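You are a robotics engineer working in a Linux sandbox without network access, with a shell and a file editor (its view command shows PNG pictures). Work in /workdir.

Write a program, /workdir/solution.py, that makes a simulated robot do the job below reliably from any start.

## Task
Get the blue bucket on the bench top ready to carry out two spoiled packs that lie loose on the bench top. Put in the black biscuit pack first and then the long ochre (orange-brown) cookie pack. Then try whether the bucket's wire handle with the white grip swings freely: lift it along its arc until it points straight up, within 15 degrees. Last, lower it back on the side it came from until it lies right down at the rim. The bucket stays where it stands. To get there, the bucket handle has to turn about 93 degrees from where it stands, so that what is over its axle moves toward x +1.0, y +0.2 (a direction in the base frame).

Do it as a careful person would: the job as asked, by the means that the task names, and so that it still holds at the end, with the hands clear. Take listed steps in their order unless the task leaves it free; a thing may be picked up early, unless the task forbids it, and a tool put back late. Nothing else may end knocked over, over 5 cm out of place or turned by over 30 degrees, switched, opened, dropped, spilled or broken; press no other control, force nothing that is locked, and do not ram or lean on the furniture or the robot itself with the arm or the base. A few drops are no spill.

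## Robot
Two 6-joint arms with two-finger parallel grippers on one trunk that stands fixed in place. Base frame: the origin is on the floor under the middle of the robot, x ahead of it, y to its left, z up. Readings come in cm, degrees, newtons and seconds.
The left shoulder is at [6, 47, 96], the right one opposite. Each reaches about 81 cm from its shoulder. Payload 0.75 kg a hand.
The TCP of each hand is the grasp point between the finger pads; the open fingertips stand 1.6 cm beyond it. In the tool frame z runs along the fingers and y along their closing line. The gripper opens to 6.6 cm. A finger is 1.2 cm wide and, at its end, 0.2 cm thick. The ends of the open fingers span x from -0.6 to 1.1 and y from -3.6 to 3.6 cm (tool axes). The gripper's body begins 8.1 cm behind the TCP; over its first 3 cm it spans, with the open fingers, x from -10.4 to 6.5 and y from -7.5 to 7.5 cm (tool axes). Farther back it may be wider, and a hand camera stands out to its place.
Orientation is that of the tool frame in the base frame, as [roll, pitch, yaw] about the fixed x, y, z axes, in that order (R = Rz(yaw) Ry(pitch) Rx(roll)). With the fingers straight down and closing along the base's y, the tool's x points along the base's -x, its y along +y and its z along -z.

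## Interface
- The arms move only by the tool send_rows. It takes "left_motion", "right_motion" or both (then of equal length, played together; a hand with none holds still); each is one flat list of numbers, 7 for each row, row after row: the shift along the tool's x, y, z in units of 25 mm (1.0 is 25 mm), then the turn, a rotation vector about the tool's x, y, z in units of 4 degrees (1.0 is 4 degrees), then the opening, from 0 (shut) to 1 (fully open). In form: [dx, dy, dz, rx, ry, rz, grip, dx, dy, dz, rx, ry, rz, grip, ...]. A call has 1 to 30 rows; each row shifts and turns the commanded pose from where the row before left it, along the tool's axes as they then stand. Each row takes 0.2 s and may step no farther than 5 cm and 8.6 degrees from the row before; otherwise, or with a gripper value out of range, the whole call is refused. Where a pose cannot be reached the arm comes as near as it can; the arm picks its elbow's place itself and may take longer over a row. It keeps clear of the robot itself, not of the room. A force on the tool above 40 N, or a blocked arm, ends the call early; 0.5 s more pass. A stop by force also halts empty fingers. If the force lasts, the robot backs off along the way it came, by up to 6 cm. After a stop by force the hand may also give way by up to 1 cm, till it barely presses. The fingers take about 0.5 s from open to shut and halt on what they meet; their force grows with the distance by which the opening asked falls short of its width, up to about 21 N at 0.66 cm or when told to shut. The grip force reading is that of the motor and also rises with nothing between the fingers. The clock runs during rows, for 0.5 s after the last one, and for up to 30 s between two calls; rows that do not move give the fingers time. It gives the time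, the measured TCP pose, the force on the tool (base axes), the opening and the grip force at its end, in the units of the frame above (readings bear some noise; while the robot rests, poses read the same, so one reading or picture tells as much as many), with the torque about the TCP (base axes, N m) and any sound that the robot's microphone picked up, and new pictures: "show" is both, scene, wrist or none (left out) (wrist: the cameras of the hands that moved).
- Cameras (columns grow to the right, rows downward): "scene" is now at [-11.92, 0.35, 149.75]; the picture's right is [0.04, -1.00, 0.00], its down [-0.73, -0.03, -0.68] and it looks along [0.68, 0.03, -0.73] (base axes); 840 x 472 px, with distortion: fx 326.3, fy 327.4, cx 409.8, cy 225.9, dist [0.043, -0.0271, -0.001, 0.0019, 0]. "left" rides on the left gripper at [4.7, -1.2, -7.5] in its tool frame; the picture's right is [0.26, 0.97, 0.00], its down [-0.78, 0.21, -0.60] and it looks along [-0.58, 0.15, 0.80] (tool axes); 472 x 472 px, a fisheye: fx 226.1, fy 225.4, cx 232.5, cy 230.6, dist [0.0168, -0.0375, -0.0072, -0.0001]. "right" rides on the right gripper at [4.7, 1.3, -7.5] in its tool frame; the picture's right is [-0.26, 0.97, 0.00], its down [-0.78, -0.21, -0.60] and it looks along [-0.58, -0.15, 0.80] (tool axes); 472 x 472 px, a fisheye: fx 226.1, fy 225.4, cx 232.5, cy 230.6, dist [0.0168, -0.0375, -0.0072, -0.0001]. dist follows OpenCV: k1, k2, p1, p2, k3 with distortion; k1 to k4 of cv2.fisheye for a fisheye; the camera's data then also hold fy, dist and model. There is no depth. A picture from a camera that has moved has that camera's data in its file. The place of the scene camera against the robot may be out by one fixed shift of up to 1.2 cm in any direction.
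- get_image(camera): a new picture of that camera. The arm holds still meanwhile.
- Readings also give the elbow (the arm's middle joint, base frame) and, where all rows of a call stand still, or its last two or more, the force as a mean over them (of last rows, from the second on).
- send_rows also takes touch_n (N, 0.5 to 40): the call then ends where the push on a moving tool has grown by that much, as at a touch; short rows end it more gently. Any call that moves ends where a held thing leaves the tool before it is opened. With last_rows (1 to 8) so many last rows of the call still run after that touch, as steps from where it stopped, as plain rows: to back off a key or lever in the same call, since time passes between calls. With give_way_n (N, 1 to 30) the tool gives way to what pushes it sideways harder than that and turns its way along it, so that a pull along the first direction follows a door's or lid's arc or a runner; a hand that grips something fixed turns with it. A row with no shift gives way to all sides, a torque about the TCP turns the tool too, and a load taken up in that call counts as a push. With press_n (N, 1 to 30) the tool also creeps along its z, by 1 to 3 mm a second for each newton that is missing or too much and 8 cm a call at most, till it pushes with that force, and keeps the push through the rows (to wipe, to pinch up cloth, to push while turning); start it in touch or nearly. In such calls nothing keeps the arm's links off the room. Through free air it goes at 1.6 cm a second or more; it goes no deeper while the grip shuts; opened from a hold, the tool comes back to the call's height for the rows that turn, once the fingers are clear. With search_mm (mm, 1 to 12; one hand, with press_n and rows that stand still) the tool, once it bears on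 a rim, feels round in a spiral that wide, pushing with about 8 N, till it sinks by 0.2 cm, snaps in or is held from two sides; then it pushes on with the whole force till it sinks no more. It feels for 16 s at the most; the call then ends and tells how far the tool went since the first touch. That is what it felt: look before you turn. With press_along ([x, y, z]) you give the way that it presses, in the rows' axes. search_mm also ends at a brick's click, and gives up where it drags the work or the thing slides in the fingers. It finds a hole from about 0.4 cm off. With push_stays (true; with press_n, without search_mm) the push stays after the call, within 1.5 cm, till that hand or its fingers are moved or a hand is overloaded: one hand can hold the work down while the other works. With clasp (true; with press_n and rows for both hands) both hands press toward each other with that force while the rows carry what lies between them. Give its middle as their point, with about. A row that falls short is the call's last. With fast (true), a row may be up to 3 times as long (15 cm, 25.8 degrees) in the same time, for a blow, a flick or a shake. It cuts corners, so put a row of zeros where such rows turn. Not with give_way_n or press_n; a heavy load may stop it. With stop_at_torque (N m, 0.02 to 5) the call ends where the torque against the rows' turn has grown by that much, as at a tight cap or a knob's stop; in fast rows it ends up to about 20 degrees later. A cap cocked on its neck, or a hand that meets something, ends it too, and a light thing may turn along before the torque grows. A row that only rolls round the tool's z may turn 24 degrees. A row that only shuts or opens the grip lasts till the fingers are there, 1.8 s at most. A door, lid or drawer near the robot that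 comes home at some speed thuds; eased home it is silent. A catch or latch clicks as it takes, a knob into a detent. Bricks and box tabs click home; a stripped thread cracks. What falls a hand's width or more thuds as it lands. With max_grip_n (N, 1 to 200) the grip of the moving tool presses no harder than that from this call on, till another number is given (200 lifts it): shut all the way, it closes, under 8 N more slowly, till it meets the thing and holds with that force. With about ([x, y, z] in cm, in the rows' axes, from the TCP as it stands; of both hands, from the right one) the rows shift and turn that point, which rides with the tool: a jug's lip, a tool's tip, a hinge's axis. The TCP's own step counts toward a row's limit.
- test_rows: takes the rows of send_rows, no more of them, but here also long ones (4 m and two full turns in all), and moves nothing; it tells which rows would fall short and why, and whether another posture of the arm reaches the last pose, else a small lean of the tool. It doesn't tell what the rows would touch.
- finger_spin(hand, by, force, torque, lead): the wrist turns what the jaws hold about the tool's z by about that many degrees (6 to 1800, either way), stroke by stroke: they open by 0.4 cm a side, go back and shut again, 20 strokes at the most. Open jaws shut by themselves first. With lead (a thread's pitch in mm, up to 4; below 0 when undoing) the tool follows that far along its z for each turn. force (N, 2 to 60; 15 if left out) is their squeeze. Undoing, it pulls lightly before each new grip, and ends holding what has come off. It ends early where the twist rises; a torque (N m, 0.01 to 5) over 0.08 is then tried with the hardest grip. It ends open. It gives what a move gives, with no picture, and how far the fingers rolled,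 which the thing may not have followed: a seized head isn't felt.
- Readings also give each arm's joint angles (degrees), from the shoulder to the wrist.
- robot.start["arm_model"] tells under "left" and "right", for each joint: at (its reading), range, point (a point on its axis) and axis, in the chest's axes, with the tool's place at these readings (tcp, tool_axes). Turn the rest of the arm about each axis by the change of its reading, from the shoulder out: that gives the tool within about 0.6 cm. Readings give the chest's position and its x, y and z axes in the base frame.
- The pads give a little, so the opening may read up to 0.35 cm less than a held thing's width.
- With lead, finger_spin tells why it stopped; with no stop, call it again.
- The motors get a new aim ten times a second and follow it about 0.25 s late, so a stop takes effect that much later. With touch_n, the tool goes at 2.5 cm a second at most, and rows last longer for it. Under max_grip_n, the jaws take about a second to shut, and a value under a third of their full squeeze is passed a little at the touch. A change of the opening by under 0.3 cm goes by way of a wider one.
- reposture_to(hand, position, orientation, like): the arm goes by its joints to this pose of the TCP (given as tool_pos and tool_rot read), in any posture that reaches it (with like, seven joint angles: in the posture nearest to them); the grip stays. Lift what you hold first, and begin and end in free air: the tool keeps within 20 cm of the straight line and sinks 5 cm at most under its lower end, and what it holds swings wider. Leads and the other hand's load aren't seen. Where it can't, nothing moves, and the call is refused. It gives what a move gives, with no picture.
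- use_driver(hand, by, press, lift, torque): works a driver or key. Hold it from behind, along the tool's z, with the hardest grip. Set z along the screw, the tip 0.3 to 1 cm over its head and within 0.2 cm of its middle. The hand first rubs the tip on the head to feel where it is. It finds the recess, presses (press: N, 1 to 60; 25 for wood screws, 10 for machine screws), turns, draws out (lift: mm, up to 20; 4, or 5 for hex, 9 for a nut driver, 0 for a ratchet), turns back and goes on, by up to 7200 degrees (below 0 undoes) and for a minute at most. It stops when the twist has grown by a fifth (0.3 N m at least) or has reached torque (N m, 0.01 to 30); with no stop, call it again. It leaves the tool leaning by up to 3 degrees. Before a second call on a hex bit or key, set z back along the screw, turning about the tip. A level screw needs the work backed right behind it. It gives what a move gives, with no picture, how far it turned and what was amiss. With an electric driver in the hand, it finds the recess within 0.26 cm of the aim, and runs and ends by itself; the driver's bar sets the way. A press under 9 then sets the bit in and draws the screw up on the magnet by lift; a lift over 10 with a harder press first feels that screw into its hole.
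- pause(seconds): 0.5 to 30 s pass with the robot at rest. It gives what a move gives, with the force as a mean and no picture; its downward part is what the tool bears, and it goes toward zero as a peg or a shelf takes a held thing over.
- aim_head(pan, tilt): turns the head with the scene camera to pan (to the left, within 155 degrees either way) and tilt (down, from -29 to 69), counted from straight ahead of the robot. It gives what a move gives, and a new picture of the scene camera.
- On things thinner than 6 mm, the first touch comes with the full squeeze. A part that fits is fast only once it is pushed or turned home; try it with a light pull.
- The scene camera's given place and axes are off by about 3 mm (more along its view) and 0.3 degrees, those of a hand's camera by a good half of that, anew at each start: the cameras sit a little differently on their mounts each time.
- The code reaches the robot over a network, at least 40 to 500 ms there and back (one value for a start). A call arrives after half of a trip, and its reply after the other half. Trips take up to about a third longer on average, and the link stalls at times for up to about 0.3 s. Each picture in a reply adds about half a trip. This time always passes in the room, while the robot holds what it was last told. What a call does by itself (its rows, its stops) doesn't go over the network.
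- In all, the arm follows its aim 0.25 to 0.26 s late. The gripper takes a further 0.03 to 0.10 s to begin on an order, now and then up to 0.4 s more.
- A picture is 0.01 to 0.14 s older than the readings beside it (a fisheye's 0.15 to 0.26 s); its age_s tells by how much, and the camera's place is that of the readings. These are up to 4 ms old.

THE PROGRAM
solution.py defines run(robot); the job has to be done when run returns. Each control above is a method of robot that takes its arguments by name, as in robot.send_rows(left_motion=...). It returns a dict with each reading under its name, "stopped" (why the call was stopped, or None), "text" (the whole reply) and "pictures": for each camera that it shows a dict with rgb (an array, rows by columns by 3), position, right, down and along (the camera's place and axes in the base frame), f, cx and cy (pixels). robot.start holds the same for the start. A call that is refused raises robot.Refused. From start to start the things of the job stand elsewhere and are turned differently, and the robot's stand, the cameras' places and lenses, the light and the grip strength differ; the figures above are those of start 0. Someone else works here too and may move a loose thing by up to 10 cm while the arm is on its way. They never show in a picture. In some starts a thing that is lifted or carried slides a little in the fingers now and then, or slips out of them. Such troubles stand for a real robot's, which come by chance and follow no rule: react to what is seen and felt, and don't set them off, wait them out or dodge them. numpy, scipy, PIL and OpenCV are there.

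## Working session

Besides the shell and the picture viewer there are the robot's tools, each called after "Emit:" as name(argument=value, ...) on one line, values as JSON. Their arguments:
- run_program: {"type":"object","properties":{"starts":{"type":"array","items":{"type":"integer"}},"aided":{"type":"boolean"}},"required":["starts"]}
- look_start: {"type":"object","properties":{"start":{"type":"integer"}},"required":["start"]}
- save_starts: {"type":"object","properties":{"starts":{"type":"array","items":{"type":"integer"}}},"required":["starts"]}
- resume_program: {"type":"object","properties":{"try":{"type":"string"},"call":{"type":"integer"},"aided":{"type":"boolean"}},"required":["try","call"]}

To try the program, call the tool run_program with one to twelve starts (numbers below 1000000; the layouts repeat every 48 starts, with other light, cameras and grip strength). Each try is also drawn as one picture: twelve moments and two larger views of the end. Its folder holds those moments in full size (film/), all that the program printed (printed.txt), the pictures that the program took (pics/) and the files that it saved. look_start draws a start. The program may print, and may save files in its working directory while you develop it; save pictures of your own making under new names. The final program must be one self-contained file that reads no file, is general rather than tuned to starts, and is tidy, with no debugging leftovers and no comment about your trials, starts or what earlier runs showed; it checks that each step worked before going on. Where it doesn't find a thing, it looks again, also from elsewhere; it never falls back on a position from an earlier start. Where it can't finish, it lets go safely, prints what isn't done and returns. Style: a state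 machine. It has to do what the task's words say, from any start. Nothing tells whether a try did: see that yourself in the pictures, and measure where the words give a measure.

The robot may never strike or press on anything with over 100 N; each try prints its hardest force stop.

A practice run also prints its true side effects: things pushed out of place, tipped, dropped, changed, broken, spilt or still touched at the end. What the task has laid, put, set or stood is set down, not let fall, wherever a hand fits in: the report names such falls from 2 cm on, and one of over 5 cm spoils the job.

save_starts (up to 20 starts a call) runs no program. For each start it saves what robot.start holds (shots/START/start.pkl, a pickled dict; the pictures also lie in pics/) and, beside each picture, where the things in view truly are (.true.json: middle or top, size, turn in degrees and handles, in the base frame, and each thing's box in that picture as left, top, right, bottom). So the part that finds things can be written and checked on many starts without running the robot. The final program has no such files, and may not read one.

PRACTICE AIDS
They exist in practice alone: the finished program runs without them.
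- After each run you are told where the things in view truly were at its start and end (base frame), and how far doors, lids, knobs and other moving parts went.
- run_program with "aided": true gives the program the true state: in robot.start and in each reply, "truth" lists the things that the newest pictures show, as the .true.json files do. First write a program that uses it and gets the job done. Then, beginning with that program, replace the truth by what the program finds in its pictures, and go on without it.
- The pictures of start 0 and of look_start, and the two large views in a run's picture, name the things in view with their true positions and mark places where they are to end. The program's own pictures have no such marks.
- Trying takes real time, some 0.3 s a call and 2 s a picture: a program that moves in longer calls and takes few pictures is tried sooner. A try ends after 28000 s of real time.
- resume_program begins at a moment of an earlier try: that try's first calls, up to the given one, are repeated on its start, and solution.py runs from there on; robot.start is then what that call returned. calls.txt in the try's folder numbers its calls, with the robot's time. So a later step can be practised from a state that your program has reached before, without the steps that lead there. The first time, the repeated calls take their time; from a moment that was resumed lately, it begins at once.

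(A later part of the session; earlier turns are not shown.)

View /workdir/runs/032_start13/film.png

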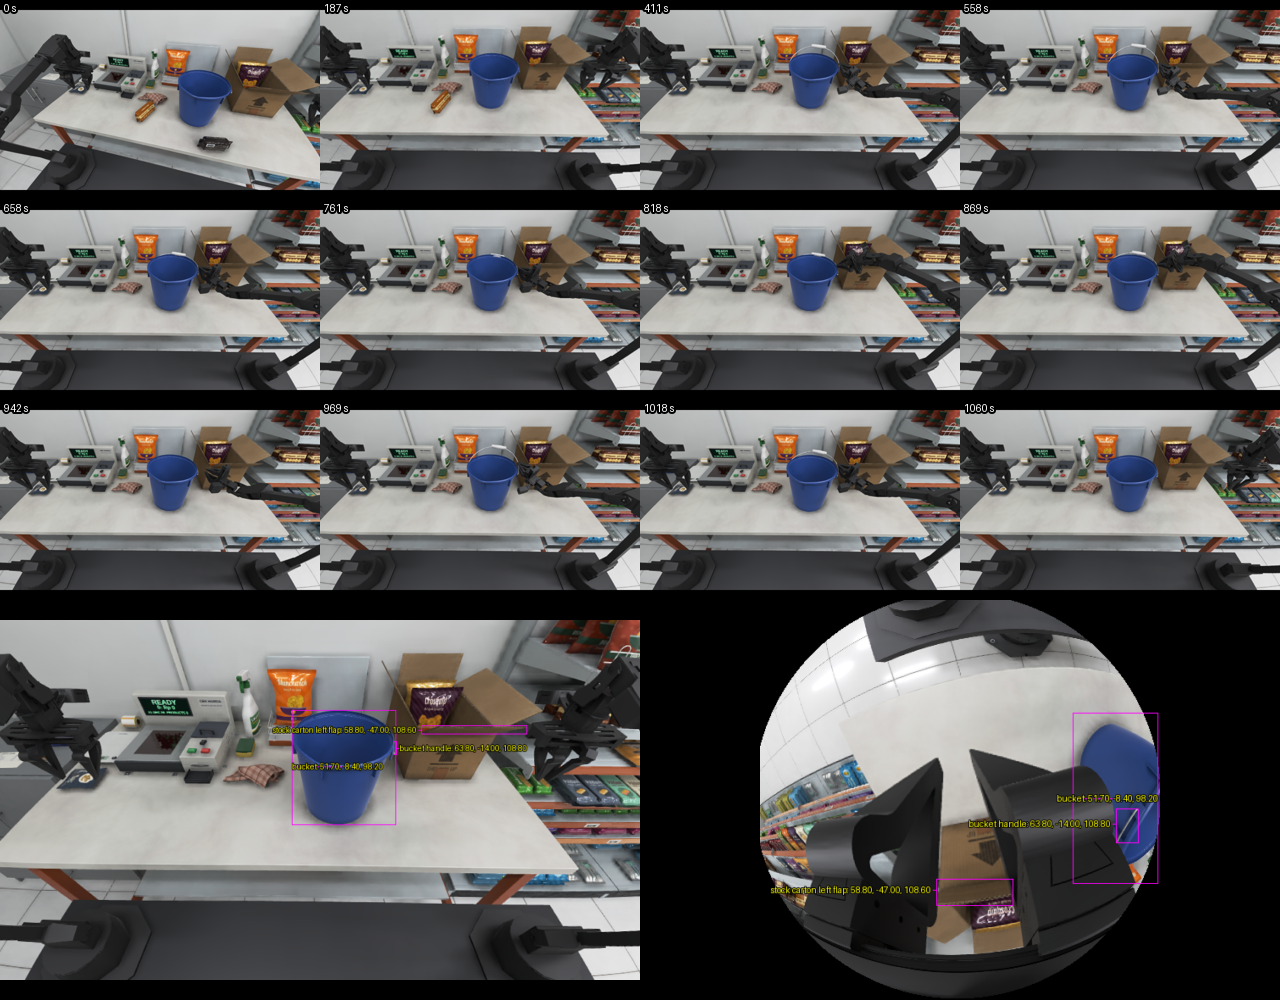

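```bash
cd /workdir && wc -l dev/src/* && cat dev/build.sh
```

```text
   19 dev/src/00_head.py
  247 dev/src/10_geom.py
  152 dev/src/20_things.py
  158 dev/src/30_see.py
  104 dev/src/35_survey.py
  145 dev/src/37_find.py
  309 dev/src/40_plan.py
   95 dev/src/45_handle.py
  151 dev/src/50_arm.py
  432 dev/src/60_job.py
 1812 total
#!/bin/bash
# build.sh [extra files...] -> solution.py
cd /workdir; cat dev/src/*.py "$@" > solution.py; python3 -m py_compile solution.py && wc -l solution.py
```

```bash
cd /workdir && cat dev/src/60_job*
```

```text
# ---------------------------------------------------------------- the job as a state machine

HEAD_AIMS = ((0, 44), (-20, 50), (20, 50), (0, 62))
MOST_TROUBLES, SCOOP_GRIP = 12, 12


class Job:
    """Each state is a method that does one step, checks it and returns the next state. Trouble leads to recover."""

    def __init__(self, robot):
        self.robot, self.survey = robot, Survey()
        self.arms = {side: Arm(robot, side, self.survey) for side in SHOULDER}
        self.arm = self.arms["right"]
        self.world = None
        self.uncalibrated = list(SHOULDER)
        self.packs_left = [BLACK, OCHRE]
        self.pack = self.under = self.ways = self.move = self.pickup = None
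        self.looks = self.doubts = self.stagings = self.failed_carries = 0
        self.swing, self.bite, self.stage, self.swings_begun = None, BITE, None, 0
        self.raised = self.lowered = False
        self.troubles = 0

    def run(self):
        state = self.survey_bench
        while state is not None:
            try:
                state = state()
            except Trouble as trouble:
                print(f"Trouble in {state.__name__}: {trouble}")
                self.troubles += 1
                state = self.recover if self.troubles < MOST_TROUBLES + 4 else self.report

    def next_task(self):
        if self.troubles >= MOST_TROUBLES:
            return self.give_up
        if self.world is None:
            return self.survey_bench
        if self.uncalibrated:
            return self.calibrate
        if self.packs_left:
            return self.locate
        return self.check_handle if self.raised else self.plan_swing

    # ---- looking round

    def scene(self, aim=HEAD_AIMS[0]):
        return View.of_scene(self.robot.aim_head(pan=aim[0], tilt=aim[1])["pictures"]["scene"])

    def park(self):
        for arm in self.arms.values():
            if arm.off(HOME) > 5:
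                arm.travel(self.world, HOME)

    def refresh(self):
        """See with the arms out of the way where the bucket stands now, and where the loose packs are."""
        self.park()
        view, before = self.scene(), self.survey.bucket
        self.survey.loosen(0.1)
        if not self.survey.add(view) and not self.survey.restart(view):
            raise Trouble("the bucket is not in sight")
        if np.linalg.norm(self.survey.bucket.foot - before.foot) > 0.7:
            self.ways = None
        self.world = self.with_packs(replace(self.world, bucket=self.survey.bucket), view)

    def with_packs(self, world, view):
        found = (find_pack(kind, view, self.survey.camera(view), world) for kind in self.packs_left)
        return replace(world, packs=tuple(pack for pack in found if pack is not None))

    def peer(self, kind):
        """The pack as the nearer hand sees it in the bucket, or None."""
        nearer = min(SHOULDER, key=lambda side: self.world.bucket.polar(SHOULDER[side])[0])
        if self.arm.side != nearer and self.world.bucket.polar(SHOULDER[self.arm.side])[0] > 67:
            self.park()
            self.arm = self.arms[nearer]
        foot = self.world.bucket.foot
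        guesses = [np.array([bearing(foot - SHOULDER[self.arm.side]), 20, 50, 0, 70, twist]) for twist in (0, 140)]
        self.arm.travel(self.world, overlook(self.world, self.arm.side, foot, 38, guesses))
        view = self.arm.look()
        return find_in_bucket(kind, view, self.survey.camera(view), self.world.bucket)

    def other_views(self):
        """Views of the bench with the head turned, and then from the hands."""
        for aim in HEAD_AIMS[1:]:
            yield self.scene(aim)
        for side, across in (("right", -18), ("left", 18)):
            self.park()
            self.arm = self.arms[side]
            for q in lookouts(self.world, side, self.world.bucket.foot + [0, across, 0], 3):
                self.arm.travel(self.world, q)
                yield self.arm.look()

    def survey_bench(self):
        for aim in HEAD_AIMS:
            view = self.scene(aim)
            carton = find_carton(view, self.survey.camera(view)) if self.survey.restart(view) else None
            if carton is not None:
                self.world = self.with_packs(World(self.survey.bucket, carton), view)
                return self.calibrate
        raise Trouble("the bucket and the carton are not both in sight")

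    def calibrate(self):
        """Learn how an arm's joints misread, from how the bucket looks from several of its postures."""
        self.arm, views = self.arms[self.uncalibrated[0]], []
        for q in lookouts(self.world, self.arm.side, self.world.bucket.foot + 16 * UP, 4 + min(self.troubles, 3)):
            self.arm.travel(self.world, q)
            views.append(self.arm.look())
        self.park()
        self.survey.mount(self.arm.side, mount_shift(views))
        if sum(self.survey.add(view) for view in views) < 3:
            raise Trouble(f"the {self.arm.side} hand saw too little of the bucket")
        self.world = replace(self.world, bucket=self.survey.bucket)
        self.uncalibrated.pop(0)
        return self.next_task()

    # ---- the packs

    @property
    def kind(self):
        return self.packs_left[0]

    @property
    def held(self):
        return self.move.hold.held(self.kind)

    def holds_pack(self):
        return bool(self.packs_left) and self.arm.opening == 0 and self.arm.width > 0.5

    def note_pack(self, pack):
        self.pack, self.world = pack, self.world.including(pack)

    def locate(self):
        self.refresh()
        self.looks = 0
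        self.pack = next((pack for pack in self.world.packs if pack.kind is self.kind), None)
        return self.seek if self.pack is None else self.choose

    def seek(self):
        """Look for a pack that the head doesn't see: in the bucket, and all over the bench."""
        if self.peer(self.kind) is not None:
            return self.check_bucket
        self.park()
        for view in self.other_views():
            pack = find_pack(self.kind, view, self.survey.camera(view), self.world)
            if pack is not None:
                self.note_pack(pack)
                return self.choose
        raise Trouble(f"the {self.kind.name} is nowhere to be seen")

    def choose(self):
        world = self.world.without(self.kind)
        if self.ways is None:
            self.ways = ways_into_bucket(world, self.kind, self.under)
        self.move = choose_move(world, self.pack, self.ways, may_stage=self.stagings < 3)
        if self.move is None:
            raise Trouble(f"no arm can get at the {self.kind.name}")
        if self.move.side != self.arm.side:
            self.park()
        self.arm = self.arms[self.move.side]
        return self.reach

    def reach(self):
        """Bring the hand over the pack, and see from there where the pack truly stands."""
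        self.arm.set_opening(FULL_OPENING)
        self.looks += 1
        if self.looks > 7:
            raise Trouble(f"the {self.kind.name} doesn't seem to stand still")
        approach, _, price = best_grasp(self.world.without(self.kind), self.arm.side, self.move.hold, self.pack)
        if price == np.inf:
            return self.choose
        over = approach[0] + [0, -12, 0, 0, 0, 0]
        guesses = [over, np.append(over[:5], wrap(over[5] + 180))]
        self.arm.travel(self.world, overlook(self.world, self.arm.side, self.pack.centre, 22, guesses))
        view, before = self.arm.look(), self.pack
        seen = find_pack(self.kind, view, self.survey.camera(view), self.world, before)
        if seen is None:
            raise Trouble(f"the {self.kind.name} is no longer there")
        self.note_pack(seen)
        moved = np.linalg.norm(seen.centre - before.centre) + abs(wrap(seen.yaw - before.yaw, 180)) / 10
        if seen.flat != before.flat or moved > 5:
            return self.choose
        return self.grasp if moved < 2 else self.reach

    def grasp(self):
        """Go in round the pack while it stays where it was seen, close on it and lift it."""
        approach, lift, price = best_grasp(self.world.without(self.kind), self.arm.side, self.move.hold, self.pack)
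        if price == np.inf:
            return self.choose
        self.arm.travel(self.world, approach[0])
        for part in (approach[:1], approach[1:3], approach[3:]):
            self.arm.creep(part)
            self.arm.settle(part[-1])
            view = self.arm.look()
            if pack_share(self.pack, view, self.survey.camera(view), self.world) < 0.6 - 0.08 * self.doubts:
                self.doubts = min(self.doubts + 1, 3)
                raise Trouble(f"the {self.kind.name} is not between the fingers")
        self.pickup = replace(self.move, goal=approach[-1], into_bucket=False)
        force, least = (SCOOP_GRIP, 0.8) if self.pack.flat else (self.kind.grip, 1.4)
        if self.arm.shut(force) < least:
            self.arm.set_opening(FULL_OPENING, rows=6)
            raise Trouble(f"the fingers missed the {self.kind.name}")
        self.world = self.world.without(self.kind)
        self.looks = self.doubts = self.failed_carries = 0
        self.arm.follow(lift[1:], 1.0)
        if not self.holds_pack():
            raise Trouble(f"the {self.kind.name} slipped out")
        return self.carry()

    def carry(self):
        return self.put_in if self.move.into_bucket else self.set_down

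    def lower_and_release(self, way_in):
        self.arm.travel(self.world, way_in[0], self.held, 2.5)
        self.arm.follow(way_in[:-2], 1.5)
        self.arm.follow(way_in[-2:], 0.7)
        if not self.move.into_bucket:
            self.arm.settle(way_in[-1])
        if not self.holds_pack():
            raise Trouble(f"the {self.kind.name} slipped out")
        self.arm.ease_open(self.kind.thickness + 0.6)
        self.arm.set_opening(FULL_OPENING, rows=4)

    def put_in(self):
        way = way_out(self.world, self.arm.side, self.move.goal, self.held)
        self.lower_and_release(way[::-1])
        self.arm.follow(way, 2.0)
        return self.check_bucket

    def set_down(self):
        """Stand the pack on the bench, where it can be taken in a better way."""
        side, goal = self.arm.side, self.move.goal
        self.stagings += 1
        self.lower_and_release(straight(side, goal, 5 * UP)[::-1])
        pack = self.held.moved_to(*tool_pose(side, goal))
        self.note_pack(Pack.resting(self.kind, *pack.centre[:2], pack.yaw))
        self.arm.follow(straight(side, goal, -APPROACH * tool_pose(side, goal)[1][:, 2]), 1.5)
        return self.choose if self.troubles < MOST_TROUBLES else self.give_up

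    def check_bucket(self):
        self.under = self.peer(self.kind) or self.under
        if self.under is None or self.under.kind is not self.kind:
            raise Trouble(f"the {self.kind.name} is not in the bucket")
        print(f"The {self.kind.name} is in the bucket.")
        self.world = self.world.without(self.packs_left.pop(0))
        self.ways, self.stagings = None, 0
        return self.next_task()

    # ---- the handle

    def wire_posture(self, stage, deeper=0.0):
        return self.swing.postures(self.world.bucket, self.bite + deeper)[1][stage]

    def wire_approach(self):
        return self.swing.postures(self.world.bucket, self.bite)[0]

    def plan_swing(self):
        self.refresh()
        swings = plan_swings(self.world)
        if not swings:
            raise Trouble("no arm can take the handle through its swing")
        self.swing, self.bite = swings[self.swings_begun // 2 % len(swings)], BITE
        self.arm = self.arms[self.swing.side]
        self.swings_begun += 1
        self.arm.travel(self.world, self.wire_approach()[0])
        self.arm.set_opening(WIRE_OPENING)
        return self.pinch

    def pinch_at(self, stage):
        """Close the fingertips on the wire at just the bite; false if they hold nothing."""
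        goal = self.wire_posture(stage)
        self.arm.creep([goal])
        self.arm.settle(goal, self.swing.outward(self.world.bucket, stage))
        return self.arm.shut(200) > 0.2

    def pinch(self):
        """Take the resting wire. Fingers that miss it may have nudged the bucket, so it is measured each time."""
        for _ in range(3):
            self.survey.add(self.scene())
            self.survey.add(self.arm.look())
            self.world = replace(self.world, bucket=self.survey.bucket)
            if not followable(self.wire_approach()):
                raise Trouble("the wire is out of reach")
            self.arm.creep(self.wire_approach()[:-1])
            if self.pinch_at(0):
                self.stage = 0
                return self.pass_rim
            self.arm.set_opening(WIRE_OPENING)
            self.arm.follow(self.wire_approach()[::-1], 1.5)
            self.survey.loosen(0.5)
            self.bite += 0.17
        raise Trouble("the fingertips did not find the wire")

    def along_rim(self, stages):
        """Move the pinched wire from stage to stage; false as soon as a fingertip catches on the rim."""
        self.arm.trim = np.zeros(6)
        for self.stage in stages:
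            goal = self.wire_posture(self.stage)
            self.arm.creep([goal])
            if self.arm.off(goal) > 0.65:
                self.arm.creep([goal])
            if self.arm.width < 0.2:
                raise Trouble("the wire slipped out")
            view = self.scene()
            if self.arm.off(goal) > 0.65 or bucket_tilt(view, self.survey.camera(view), self.world.bucket) > 1.7:
                return False
        return True

    def take_shallower(self, stage):
        """Go back to where the rim leaves the fingers free, and pinch the wire nearer to their tips."""
        self.arm.trim = np.zeros(6)
        self.arm.creep([self.wire_posture(k) for k in np.linspace(self.stage, stage, abs(stage - self.stage) + 1, dtype=int)])
        self.arm.settle(self.wire_posture(stage), self.swing.outward(self.world.bucket, stage))
        self.stage, self.bite = stage, self.bite - 0.15
        self.arm.set_opening(CAGE_OPENING, rows=4)
        if self.bite < BITE - 0.8 or not self.pinch_at(stage):
            raise Trouble("the fingertips can't take the wire past the rim")

    def pass_rim(self):
        while not self.along_rim(range(1, OVER_RIM + 1)):
            self.take_shallower(0)
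        self.arm.settle(self.wire_posture(OVER_RIM), self.swing.outward(self.world.bucket, OVER_RIM))
        self.arm.set_opening(CAGE_OPENING, rows=4)
        return self.raise_handle

    def along_arc(self, stages):
        """Lead the wire, loose between the fingers, from stage to stage."""
        for stage in stages:
            goal = self.wire_posture(stage, CAGE_DEPTH)
            self.arm.creep([goal])
            if self.arm.off(goal) > 1.2:
                raise Trouble("the hand doesn't keep to the handle's arc")
            self.stage = stage

    def raise_handle(self):
        """Lift the handle till it points up, and feel there that the wire is still between the fingers."""
        top = len(self.swing.lifts()) - 1
        self.along_arc(range(self.stage, top + 1))
        self.arm.settle(self.wire_posture(top, CAGE_DEPTH))
        self.raised = self.arm.shut(200) > 0.2
        if not self.raised:
            raise Trouble("the wire was lost on the way up")
        print("The handle swings up freely.")
        self.arm.set_opening(CAGE_OPENING, rows=4)
        return self.lower_handle

    def lower_handle(self):
        self.arm.trim = np.zeros(6)
        self.along_arc(range(self.stage, OVER_RIM - 1, -1))
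        self.arm.settle(self.wire_posture(OVER_RIM, CAGE_DEPTH))
        self.arm.creep([self.wire_posture(OVER_RIM, CAGE_DEPTH / 2)])
        if not self.pinch_at(OVER_RIM):
            raise Trouble("the wire slipped off over the rim")
        while not self.along_rim(range(OVER_RIM - 1, -1, -1)):
            self.take_shallower(OVER_RIM)
        self.stage = None
        self.arm.set_opening(WIRE_OPENING, rows=4)
        self.arm.follow(self.wire_approach()[::-1], 1.5)
        return self.check_handle

    def check_handle(self):
        """With the arms out of the way, the handle has to be seen at rest on the side that it came from."""
        self.park()
        self.survey.loosen(0.5)
        for view in chain([self.scene()], self.other_views()):
            if self.survey.add(view, resting=False) and handle_rests(view, self.survey.camera(view), self.survey.bucket):
                self.lowered = True
                break
        self.park()
        return self.report

    # ---- when something goes wrong

    def back_off(self):
        side, q, fingers = self.arm.side, self.arm.posture, self.arm.pose[1][:, 2]
        paths = (straight(side, q, shift) for shift in (-7 * fingers, 7 * unit(UP - fingers), -3 * fingers, 7 * UP))
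        self.arm.follow(next((path for path in paths if np.isfinite(path).all()), [q]), 1.5)

    def withdraw(self, held=None):
        """Get the hand out of the bucket, or back from whatever it is close to."""
        side, q, pos = self.arm.side, self.arm.posture, self.arm.pose[0]
        if self.world.bucket.polar(pos)[0] < RIM_RADIUS - 2 and pos[2] < RIM_Z + 12:
            self.arm.follow(way_out(self.world, side, q, held), 2.0)
        elif pos[2] < BENCH_Z + 11 or free_gap(self.world, side, q) < 2:
            self.back_off()

    def leave_wire(self):
        """Go back down the handle's arc, as the wire may still be between the fingers, and let go of it there."""
        stage, self.stage = self.stage, None
        if stage > OVER_RIM:
            self.arm.set_opening(CAGE_OPENING)
            self.arm.creep([self.wire_posture(k, CAGE_DEPTH) for k in range(stage, OVER_RIM - 1, -1)])
        elif stage < OVER_RIM and self.arm.opening == 0 and self.arm.width > 0.2:
            self.arm.creep([self.wire_posture(k) for k in range(stage, -1, -1)])
        self.arm.set_opening(WIRE_OPENING, rows=6)
        self.back_off()
        return self.next_task()

    def recover(self):
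        """Go on with a pack that is still in the hand, or put it back; else get clear and take the task up anew."""
        self.arm.rest()
        self.arm.trim = np.zeros(6)
        if self.world is None:
            return self.next_task()
        if self.stage is not None:
            return self.leave_wire
        if self.holds_pack():
            self.failed_carries += 1
            if self.failed_carries > 2 or self.troubles >= MOST_TROUBLES:
                self.move = self.pickup
            self.withdraw(self.held)
            return self.carry()
        self.arm.set_opening(FULL_OPENING if self.packs_left else WIRE_OPENING, rows=6)
        self.withdraw()
        return self.next_task()

    def give_up(self):
        if self.world is not None:
            self.park()
        return self.report

    def report(self):
        undone = [f"the {kind.name} is not in the bucket" for kind in self.packs_left]
        if not self.raised:
            undone.append("the handle has not been swung up and back")
        elif not self.lowered:
            undone.append("the handle was not seen back at the rim")
        print("Not done: " + "; ".join(undone) if undone else "The handle lies at the rim again. All is done.")


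def run(robot):
    Job(robot).run()
```

```bash
cd /workdir && cat dev/src/45_handle.py dev/src/50_arm.py
```

```text
# ---------------------------------------------------------------- planning the handle's swing

TOP_LIFT, WIRE_OPENING, CAGE_OPENING = 85.0, 1.7, 1.0
# How far the fingertips reach past the wire's middle as they pinch it at the rim, and how much farther above it.
BITE, CAGE_DEPTH = 0.36, 0.6
# Heights of the wire over the rim at which the hand stops and corrects itself while it passes there.
RIM_STEPS = np.array([-1.6, -0.8, 0.0, 0.8, 1.8])
OVER_RIM = len(RIM_STEPS)


@dataclass(frozen=True, eq=False)
class Swing:
    """A way to pinch the wire with the very fingertips, which have to pass the rim, and to turn with it.

    Its shape: the place along the wire, the hand's slant to the wire, and its tilt at the rim and at the top.
    """
    side: str
    flip: int
    shape: np.ndarray

    def lifts(self):
        """The handle's angles at rest, at the steps past the rim and along its arc."""
        lever = WIRE_RADIUS * np.cos(np.radians(self.shape[..., :1]))
        low = np.degrees(np.arcsin(np.clip((RIM_Z + RIM_STEPS - AXLE_Z) / lever, -0.9, 0.9)))
        return np.concatenate([0 * lever + REST_LIFT, low, between(low[..., -1:], 0 * lever + TOP_LIFT, 8)[..., 1:, 0]], -1)

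    def poses(self, bucket, bite=BITE):
        """The tool's poses at these lifts, with a corner of the fingertips this far past the wire's middle."""
        along, slant, first, last = np.moveaxis(self.shape[..., None, :], -1, 0)
        lift = self.lifts()
        tilt = first + (last - first) * (lift - REST_LIFT) / (TOP_LIFT - REST_LIFT)
        pads = bucket.handle_axes(lift) @ turn(2, along) @ turn(1, tilt)
        axes = pads @ turn(2, slant) @ np.array([[0, 0, -1], [-self.flip, 0, 0], [0, self.flip, 0]])
        depth = bite - 0.5 * np.abs(np.sin(np.radians(slant)))
        tip = bucket.wire(along + 0 * lift, lift) - depth[..., None] * pads[..., 0]
        return tip - apply(axes, [0.4, 0, 1.6]), axes

    def outward(self, bucket, stage):
        """The direction in the handle's plane in which the wire lies from the middle of the axle."""
        return unit(bucket.wire(self.shape[0], self.lifts()[stage]) - bucket.axle)

    def postures(self, bucket, bite=BITE):
        """Those that come in round the resting wire, and those that hold it at each of its lifts."""
        pos, axes = self.poses(bucket, bite)
        out = heading(bucket.yaw + self.shape[..., 0])
        closing, fingers = axes[..., 0, :, 1], axes[..., 0, :, 2]
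        away = unit(out - closing * (out * closing).sum(-1, keepdims=True) - fingers)
        approach = between(pos[..., 0, :] + 5 * away, pos[..., 0, :], 4)
        return joints_for(self.side, approach, axes[..., :1, :, :]), joints_for(self.side, pos, axes)

    def room(self, bucket):
        """How near to the bucket's axis the fingertips pass the rim."""
        pos, axes = self.poses(bucket)
        tips = finger_points(0.4)
        r, z = bucket.polar(carried(tips[tips[:, 2] > -1], pos[..., :6, :], axes[..., :6, :, :]))
        return (r + short_of(RIM_Z, z) + short_of(z, RIM_Z - 1.5)).min((-1, -2))

    def gap(self, world, path):
        """The least gap round the arm in these postures, but for that between the fingertips and the bucket."""
        points, fingers = arm_points(self.side, path), hand_points(self.side, path, WIRE_OPENING)
        roots = fingers[..., finger_points(0)[:, 2] < -1, :]
        gaps = (world.clearance(points).min(-1), world.around(fingers[..., ::2, :]).min(-1),
                world.bucket.outside(roots).min(-1) + 1.5,
                self_gap(self.side, path) + 2.0, points[..., 2].min(-1) - BENCH_Z, joint_slack(path) * 0.5 + 1.5)
        return np.min(gaps, 0).min(-1)


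def plan_swings(world):
    """Ways to swing the handle, the best first."""
    def cost(swing):
        approach, lifting = swing.postures(world.bucket)
        path = np.concatenate([approach[:, ::3], lifting[:, 5:]], -2)
        steps = np.nan_to_num(np.abs(np.diff(path, axis=-2)), nan=0).max((-1, -2))
        unreached, (along, slant, first, last) = np.isnan(path).any(-1).mean(-1), swing.shape.T
        awkward = (slant / 45) ** 4 + (first / 25) ** 4 + (last / 45) ** 4 + ((last - first) / 25) ** 2
        place = short_of(abs(along), 27) + short_of(30, abs(along)) ** 2 / 300 + short_of(60, abs(along))
        gap = np.full(len(path), -3.0)
        if not unreached.all():
            gap[unreached == 0] = np.maximum(swing.gap(world, path[unreached == 0][:, [0, 1, 3, 5, 7, 9]]), -3)
        return (awkward + place + 0.05 * short_of(25, steps) + 30 * unreached + 0.3 * overstrain(swing.side, lifting)
                + 15 * short_of(swing.room(world.bucket), 14.14) + 0.2 * short_of(joint_slack(path).min(-1), 0)
                + 2 * tightness(gap - 0.5))

    def refined(swing, spread, rounds):
        shape, price = search(lambda shapes: cost(replace(swing, shape=shapes)), swing.shape, spread, rounds, 48)
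        return price, replace(swing, shape=shape)

    spread = np.array([10, 35, 15, 20])
    rough = [refined(Swing(side, flip, np.array([along, 0, 0, 0])), spread, 7)
             for side in SHOULDER for along in (45, -45) for flip in (1, -1)]
    fine = [refined(swing, spread / 3, 10) for _, swing in sorted(rough, key=lambda f: f[0])[:4]]
    paths = [(swing, np.vstack(swing.postures(world.bucket))) for _, swing in sorted(fine, key=lambda f: f[0])]
    return [swing for swing, path in paths if followable(path) and swing.gap(world, path) > 0.5]


# ---------------------------------------------------------------- moving the arms

STOP_LOW = np.array([-174.0, -100.0, 22.0, -174.0, 4.0, -174.0])
STOP_HIGH = np.array([174.0, 69.0, 175.0, 174.0, 125.0, 174.0])


class ForceStop(Trouble):
    """The robot ended a motion because of the force that it read."""


class Arm:
    """Takes an arm through true postures: it allows for the errors that the survey has found, and for friction."""

    def __init__(self, robot, side, survey):
        self.robot, self.side, self.survey = robot, side, survey
        self.read(robot.start)
        pos, angles = (np.round(robot.start[side + key]) for key in ("_tool_pos", "_tool_rot"))
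        self.command = joints_for(side, pos, Rotation.from_euler("xyz", angles, degrees=True).as_matrix())
        self.sense, self.trim = np.zeros(6), np.zeros(6)
        self.opening = FULL_OPENING if self.width > FULL_OPENING - 0.3 else self.width

    def read(self, reply):
        pos = np.array(reply[self.side + "_tool_pos"], float)
        axes = Rotation.from_euler("xyz", reply[self.side + "_tool_rot"], degrees=True).as_matrix()
        wrist = pos - HAND_LENGTH * axes[:, 2] - SHOULDER[self.side]
        self.reading = joints_for(self.side, pos - unit(wrist) * short_of(WRIST_REACH, np.linalg.norm(wrist)), axes)
        self.width = reply[self.side + "_grip_width"]
        self.squeeze = reply[self.side + "_finger_force"]
        self.reply = reply

    def errors(self, q):
        return joint_errors(self.side, q, self.survey.state[Survey.JOINTS[self.side]])

    @property
    def posture(self):
        return self.reading + self.errors(self.reading)

    @property
    def pose(self):
        return tool_pose(self.side, self.posture)

    def send(self, commands, openings, **options):
        """One row for each commanded posture."""
        pos, axes = tool_pose(self.side, np.vstack([self.command, commands]))
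        rows = np.column_stack([apply(inverse(axes[:-1]), np.diff(pos, axis=0)) / 2.5,
                                to_rotvec(inverse(axes[:-1]) @ axes[1:]) / 4, openings / FULL_OPENING])
        try:
            reply = self.robot.send_rows(**{self.side + "_motion": rows.ravel().tolist()}, **options)
        except self.robot.Refused as refusal:
            raise Trouble(f"the {self.side} arm's rows were refused: {refusal}") from None
        self.read(reply)
        self.command = self.reading if reply["stopped"] else commands[-1]
        if reply["stopped"]:
            raise (ForceStop if "force" in reply["stopped"] else Trouble)(f"the {self.side} arm was {reply['stopped']}")

    def follow(self, path, step=3.5):
        """Go through the postures. As the joints' friction alone can set off a stop, try once more, gently."""
        path = np.vstack([self.posture, path])
        try:
            self.drive(path[1:], step)
        except ForceStop:
            legs = np.linalg.norm(between(path[:-1], path[1:], 30) - self.posture, axis=-1).min(-1)
            self.drive(path[legs.argmin() + 1:], min(step, 1.0))

    def drive(self, path, step):
        """Send the rows that lead through the postures, by at most step cm and twice as many degrees a row."""
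        corners, dense = np.vstack([self.posture, path]), [self.command]
        for a, b in zip(corners, corners[1:]):
            self.sense = np.where(np.abs(b - a) > 0.15, np.sign(b - a), self.sense)
            leg = between(a, b, int(np.abs(b - a).max()) + 2)[1:]
            leg = leg - self.errors(leg) + command_lead(self.side, leg, self.sense) + self.trim
            dense.append(np.clip(leg, STOP_LOW, STOP_HIGH))
        dense = np.vstack(dense)
        pos, axes = tool_pose(self.side, dense)
        effort = np.max([np.linalg.norm(np.diff(pos, axis=0), axis=1), np.abs(np.diff(dense, axis=0)).max(1) / 2.5,
                         np.linalg.norm(to_rotvec(inverse(axes[:-1]) @ axes[1:]), axis=1) / 2], 0)
        way = np.concatenate([[0], np.cumsum(effort + 1e-6)])
        ease = np.ones(int(way[-1] / step) + 2)
        ease[[0, -1]] = 0.5
        marks = np.cumsum(ease) / ease.sum() * way[-1]
        commands = np.column_stack([np.interp(marks, way, joint) for joint in dense.T])
        for batch in np.array_split(commands, (len(commands) + 29) // 30):
            self.send(batch, np.full(len(batch), self.opening))
        if self.off(corners[-1]) > 4.5:
            self.command = self.reading
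            raise Trouble(f"the {self.side} arm did not get where it was sent")

    def miss(self, q):
        return self.pose[0] - tool_pose(self.side, q)[0]

    def off(self, q):
        return np.linalg.norm(self.miss(q))

    def learn(self, q):
        """Lead the next commands by a share of what the joints have missed this posture by."""
        trim = self.trim + 0.7 * (q - self.posture)
        shift = np.linalg.norm(tool_pose(self.side, q + trim)[0] - tool_pose(self.side, q)[0])
        self.trim = trim / max(1.0, shift / 1.5, np.abs(trim).max() / 5)

    def settle(self, q, exactly_along=None):
        """Correct the arm till it is close to a posture, and closer still along one direction."""
        for _ in range(4 if exactly_along is None else 10):
            if self.off(q) < 0.25 and (exactly_along is None or abs(self.miss(q) @ exactly_along) < 0.05):
                break
            self.learn(q)
            self.follow([q])

    def creep(self, path):
        """Go through close postures one by one, and learn from each."""
        for q in path:
            self.follow([q], 1.5)
            self.learn(q)

    def travel(self, world, goal, held=None, step=3.5):
        """Go through the open to a posture."""
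        path = plan_transit(world, self.side, self.posture, goal, self.opening, held)
        if path is None:
            raise Trouble(f"there is no free way for the {self.side} arm")
        self.trim = np.zeros(6)
        self.follow(path[1:], step)

    def set_opening(self, opening, rows=2, **options):
        openings = np.linspace(self.opening, opening, rows + 1)[1:]
        self.opening = opening
        self.send(np.tile(self.command, (rows, 1)), openings, **options)

    def shut(self, force):
        """Close the fingers, and tell the width of what they hold. A soft thing may pass for lost while it yields."""
        try:
            self.set_opening(0.0, max_grip_n=force)
        except Trouble:
            self.set_opening(0.0, max_grip_n=force)
        self.rest()
        return self.width

    def ease_open(self, opening):
        """Open so slowly that what is held slides down between the fingers."""
        self.opening = max(self.opening, self.width - 0.3)
        if opening > self.opening:
            self.set_opening(opening, rows=22)

    def rest(self):
        self.read(self.robot.pause(seconds=0.5))

    def look(self):
        """A view of the hand's camera, once the arm is at rest."""
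        self.rest()
        picture = self.robot.get_image(camera=self.side)["pictures"][self.side]
        return View.of_hand(self.side, picture, self.reading, max(self.width, self.opening))
```

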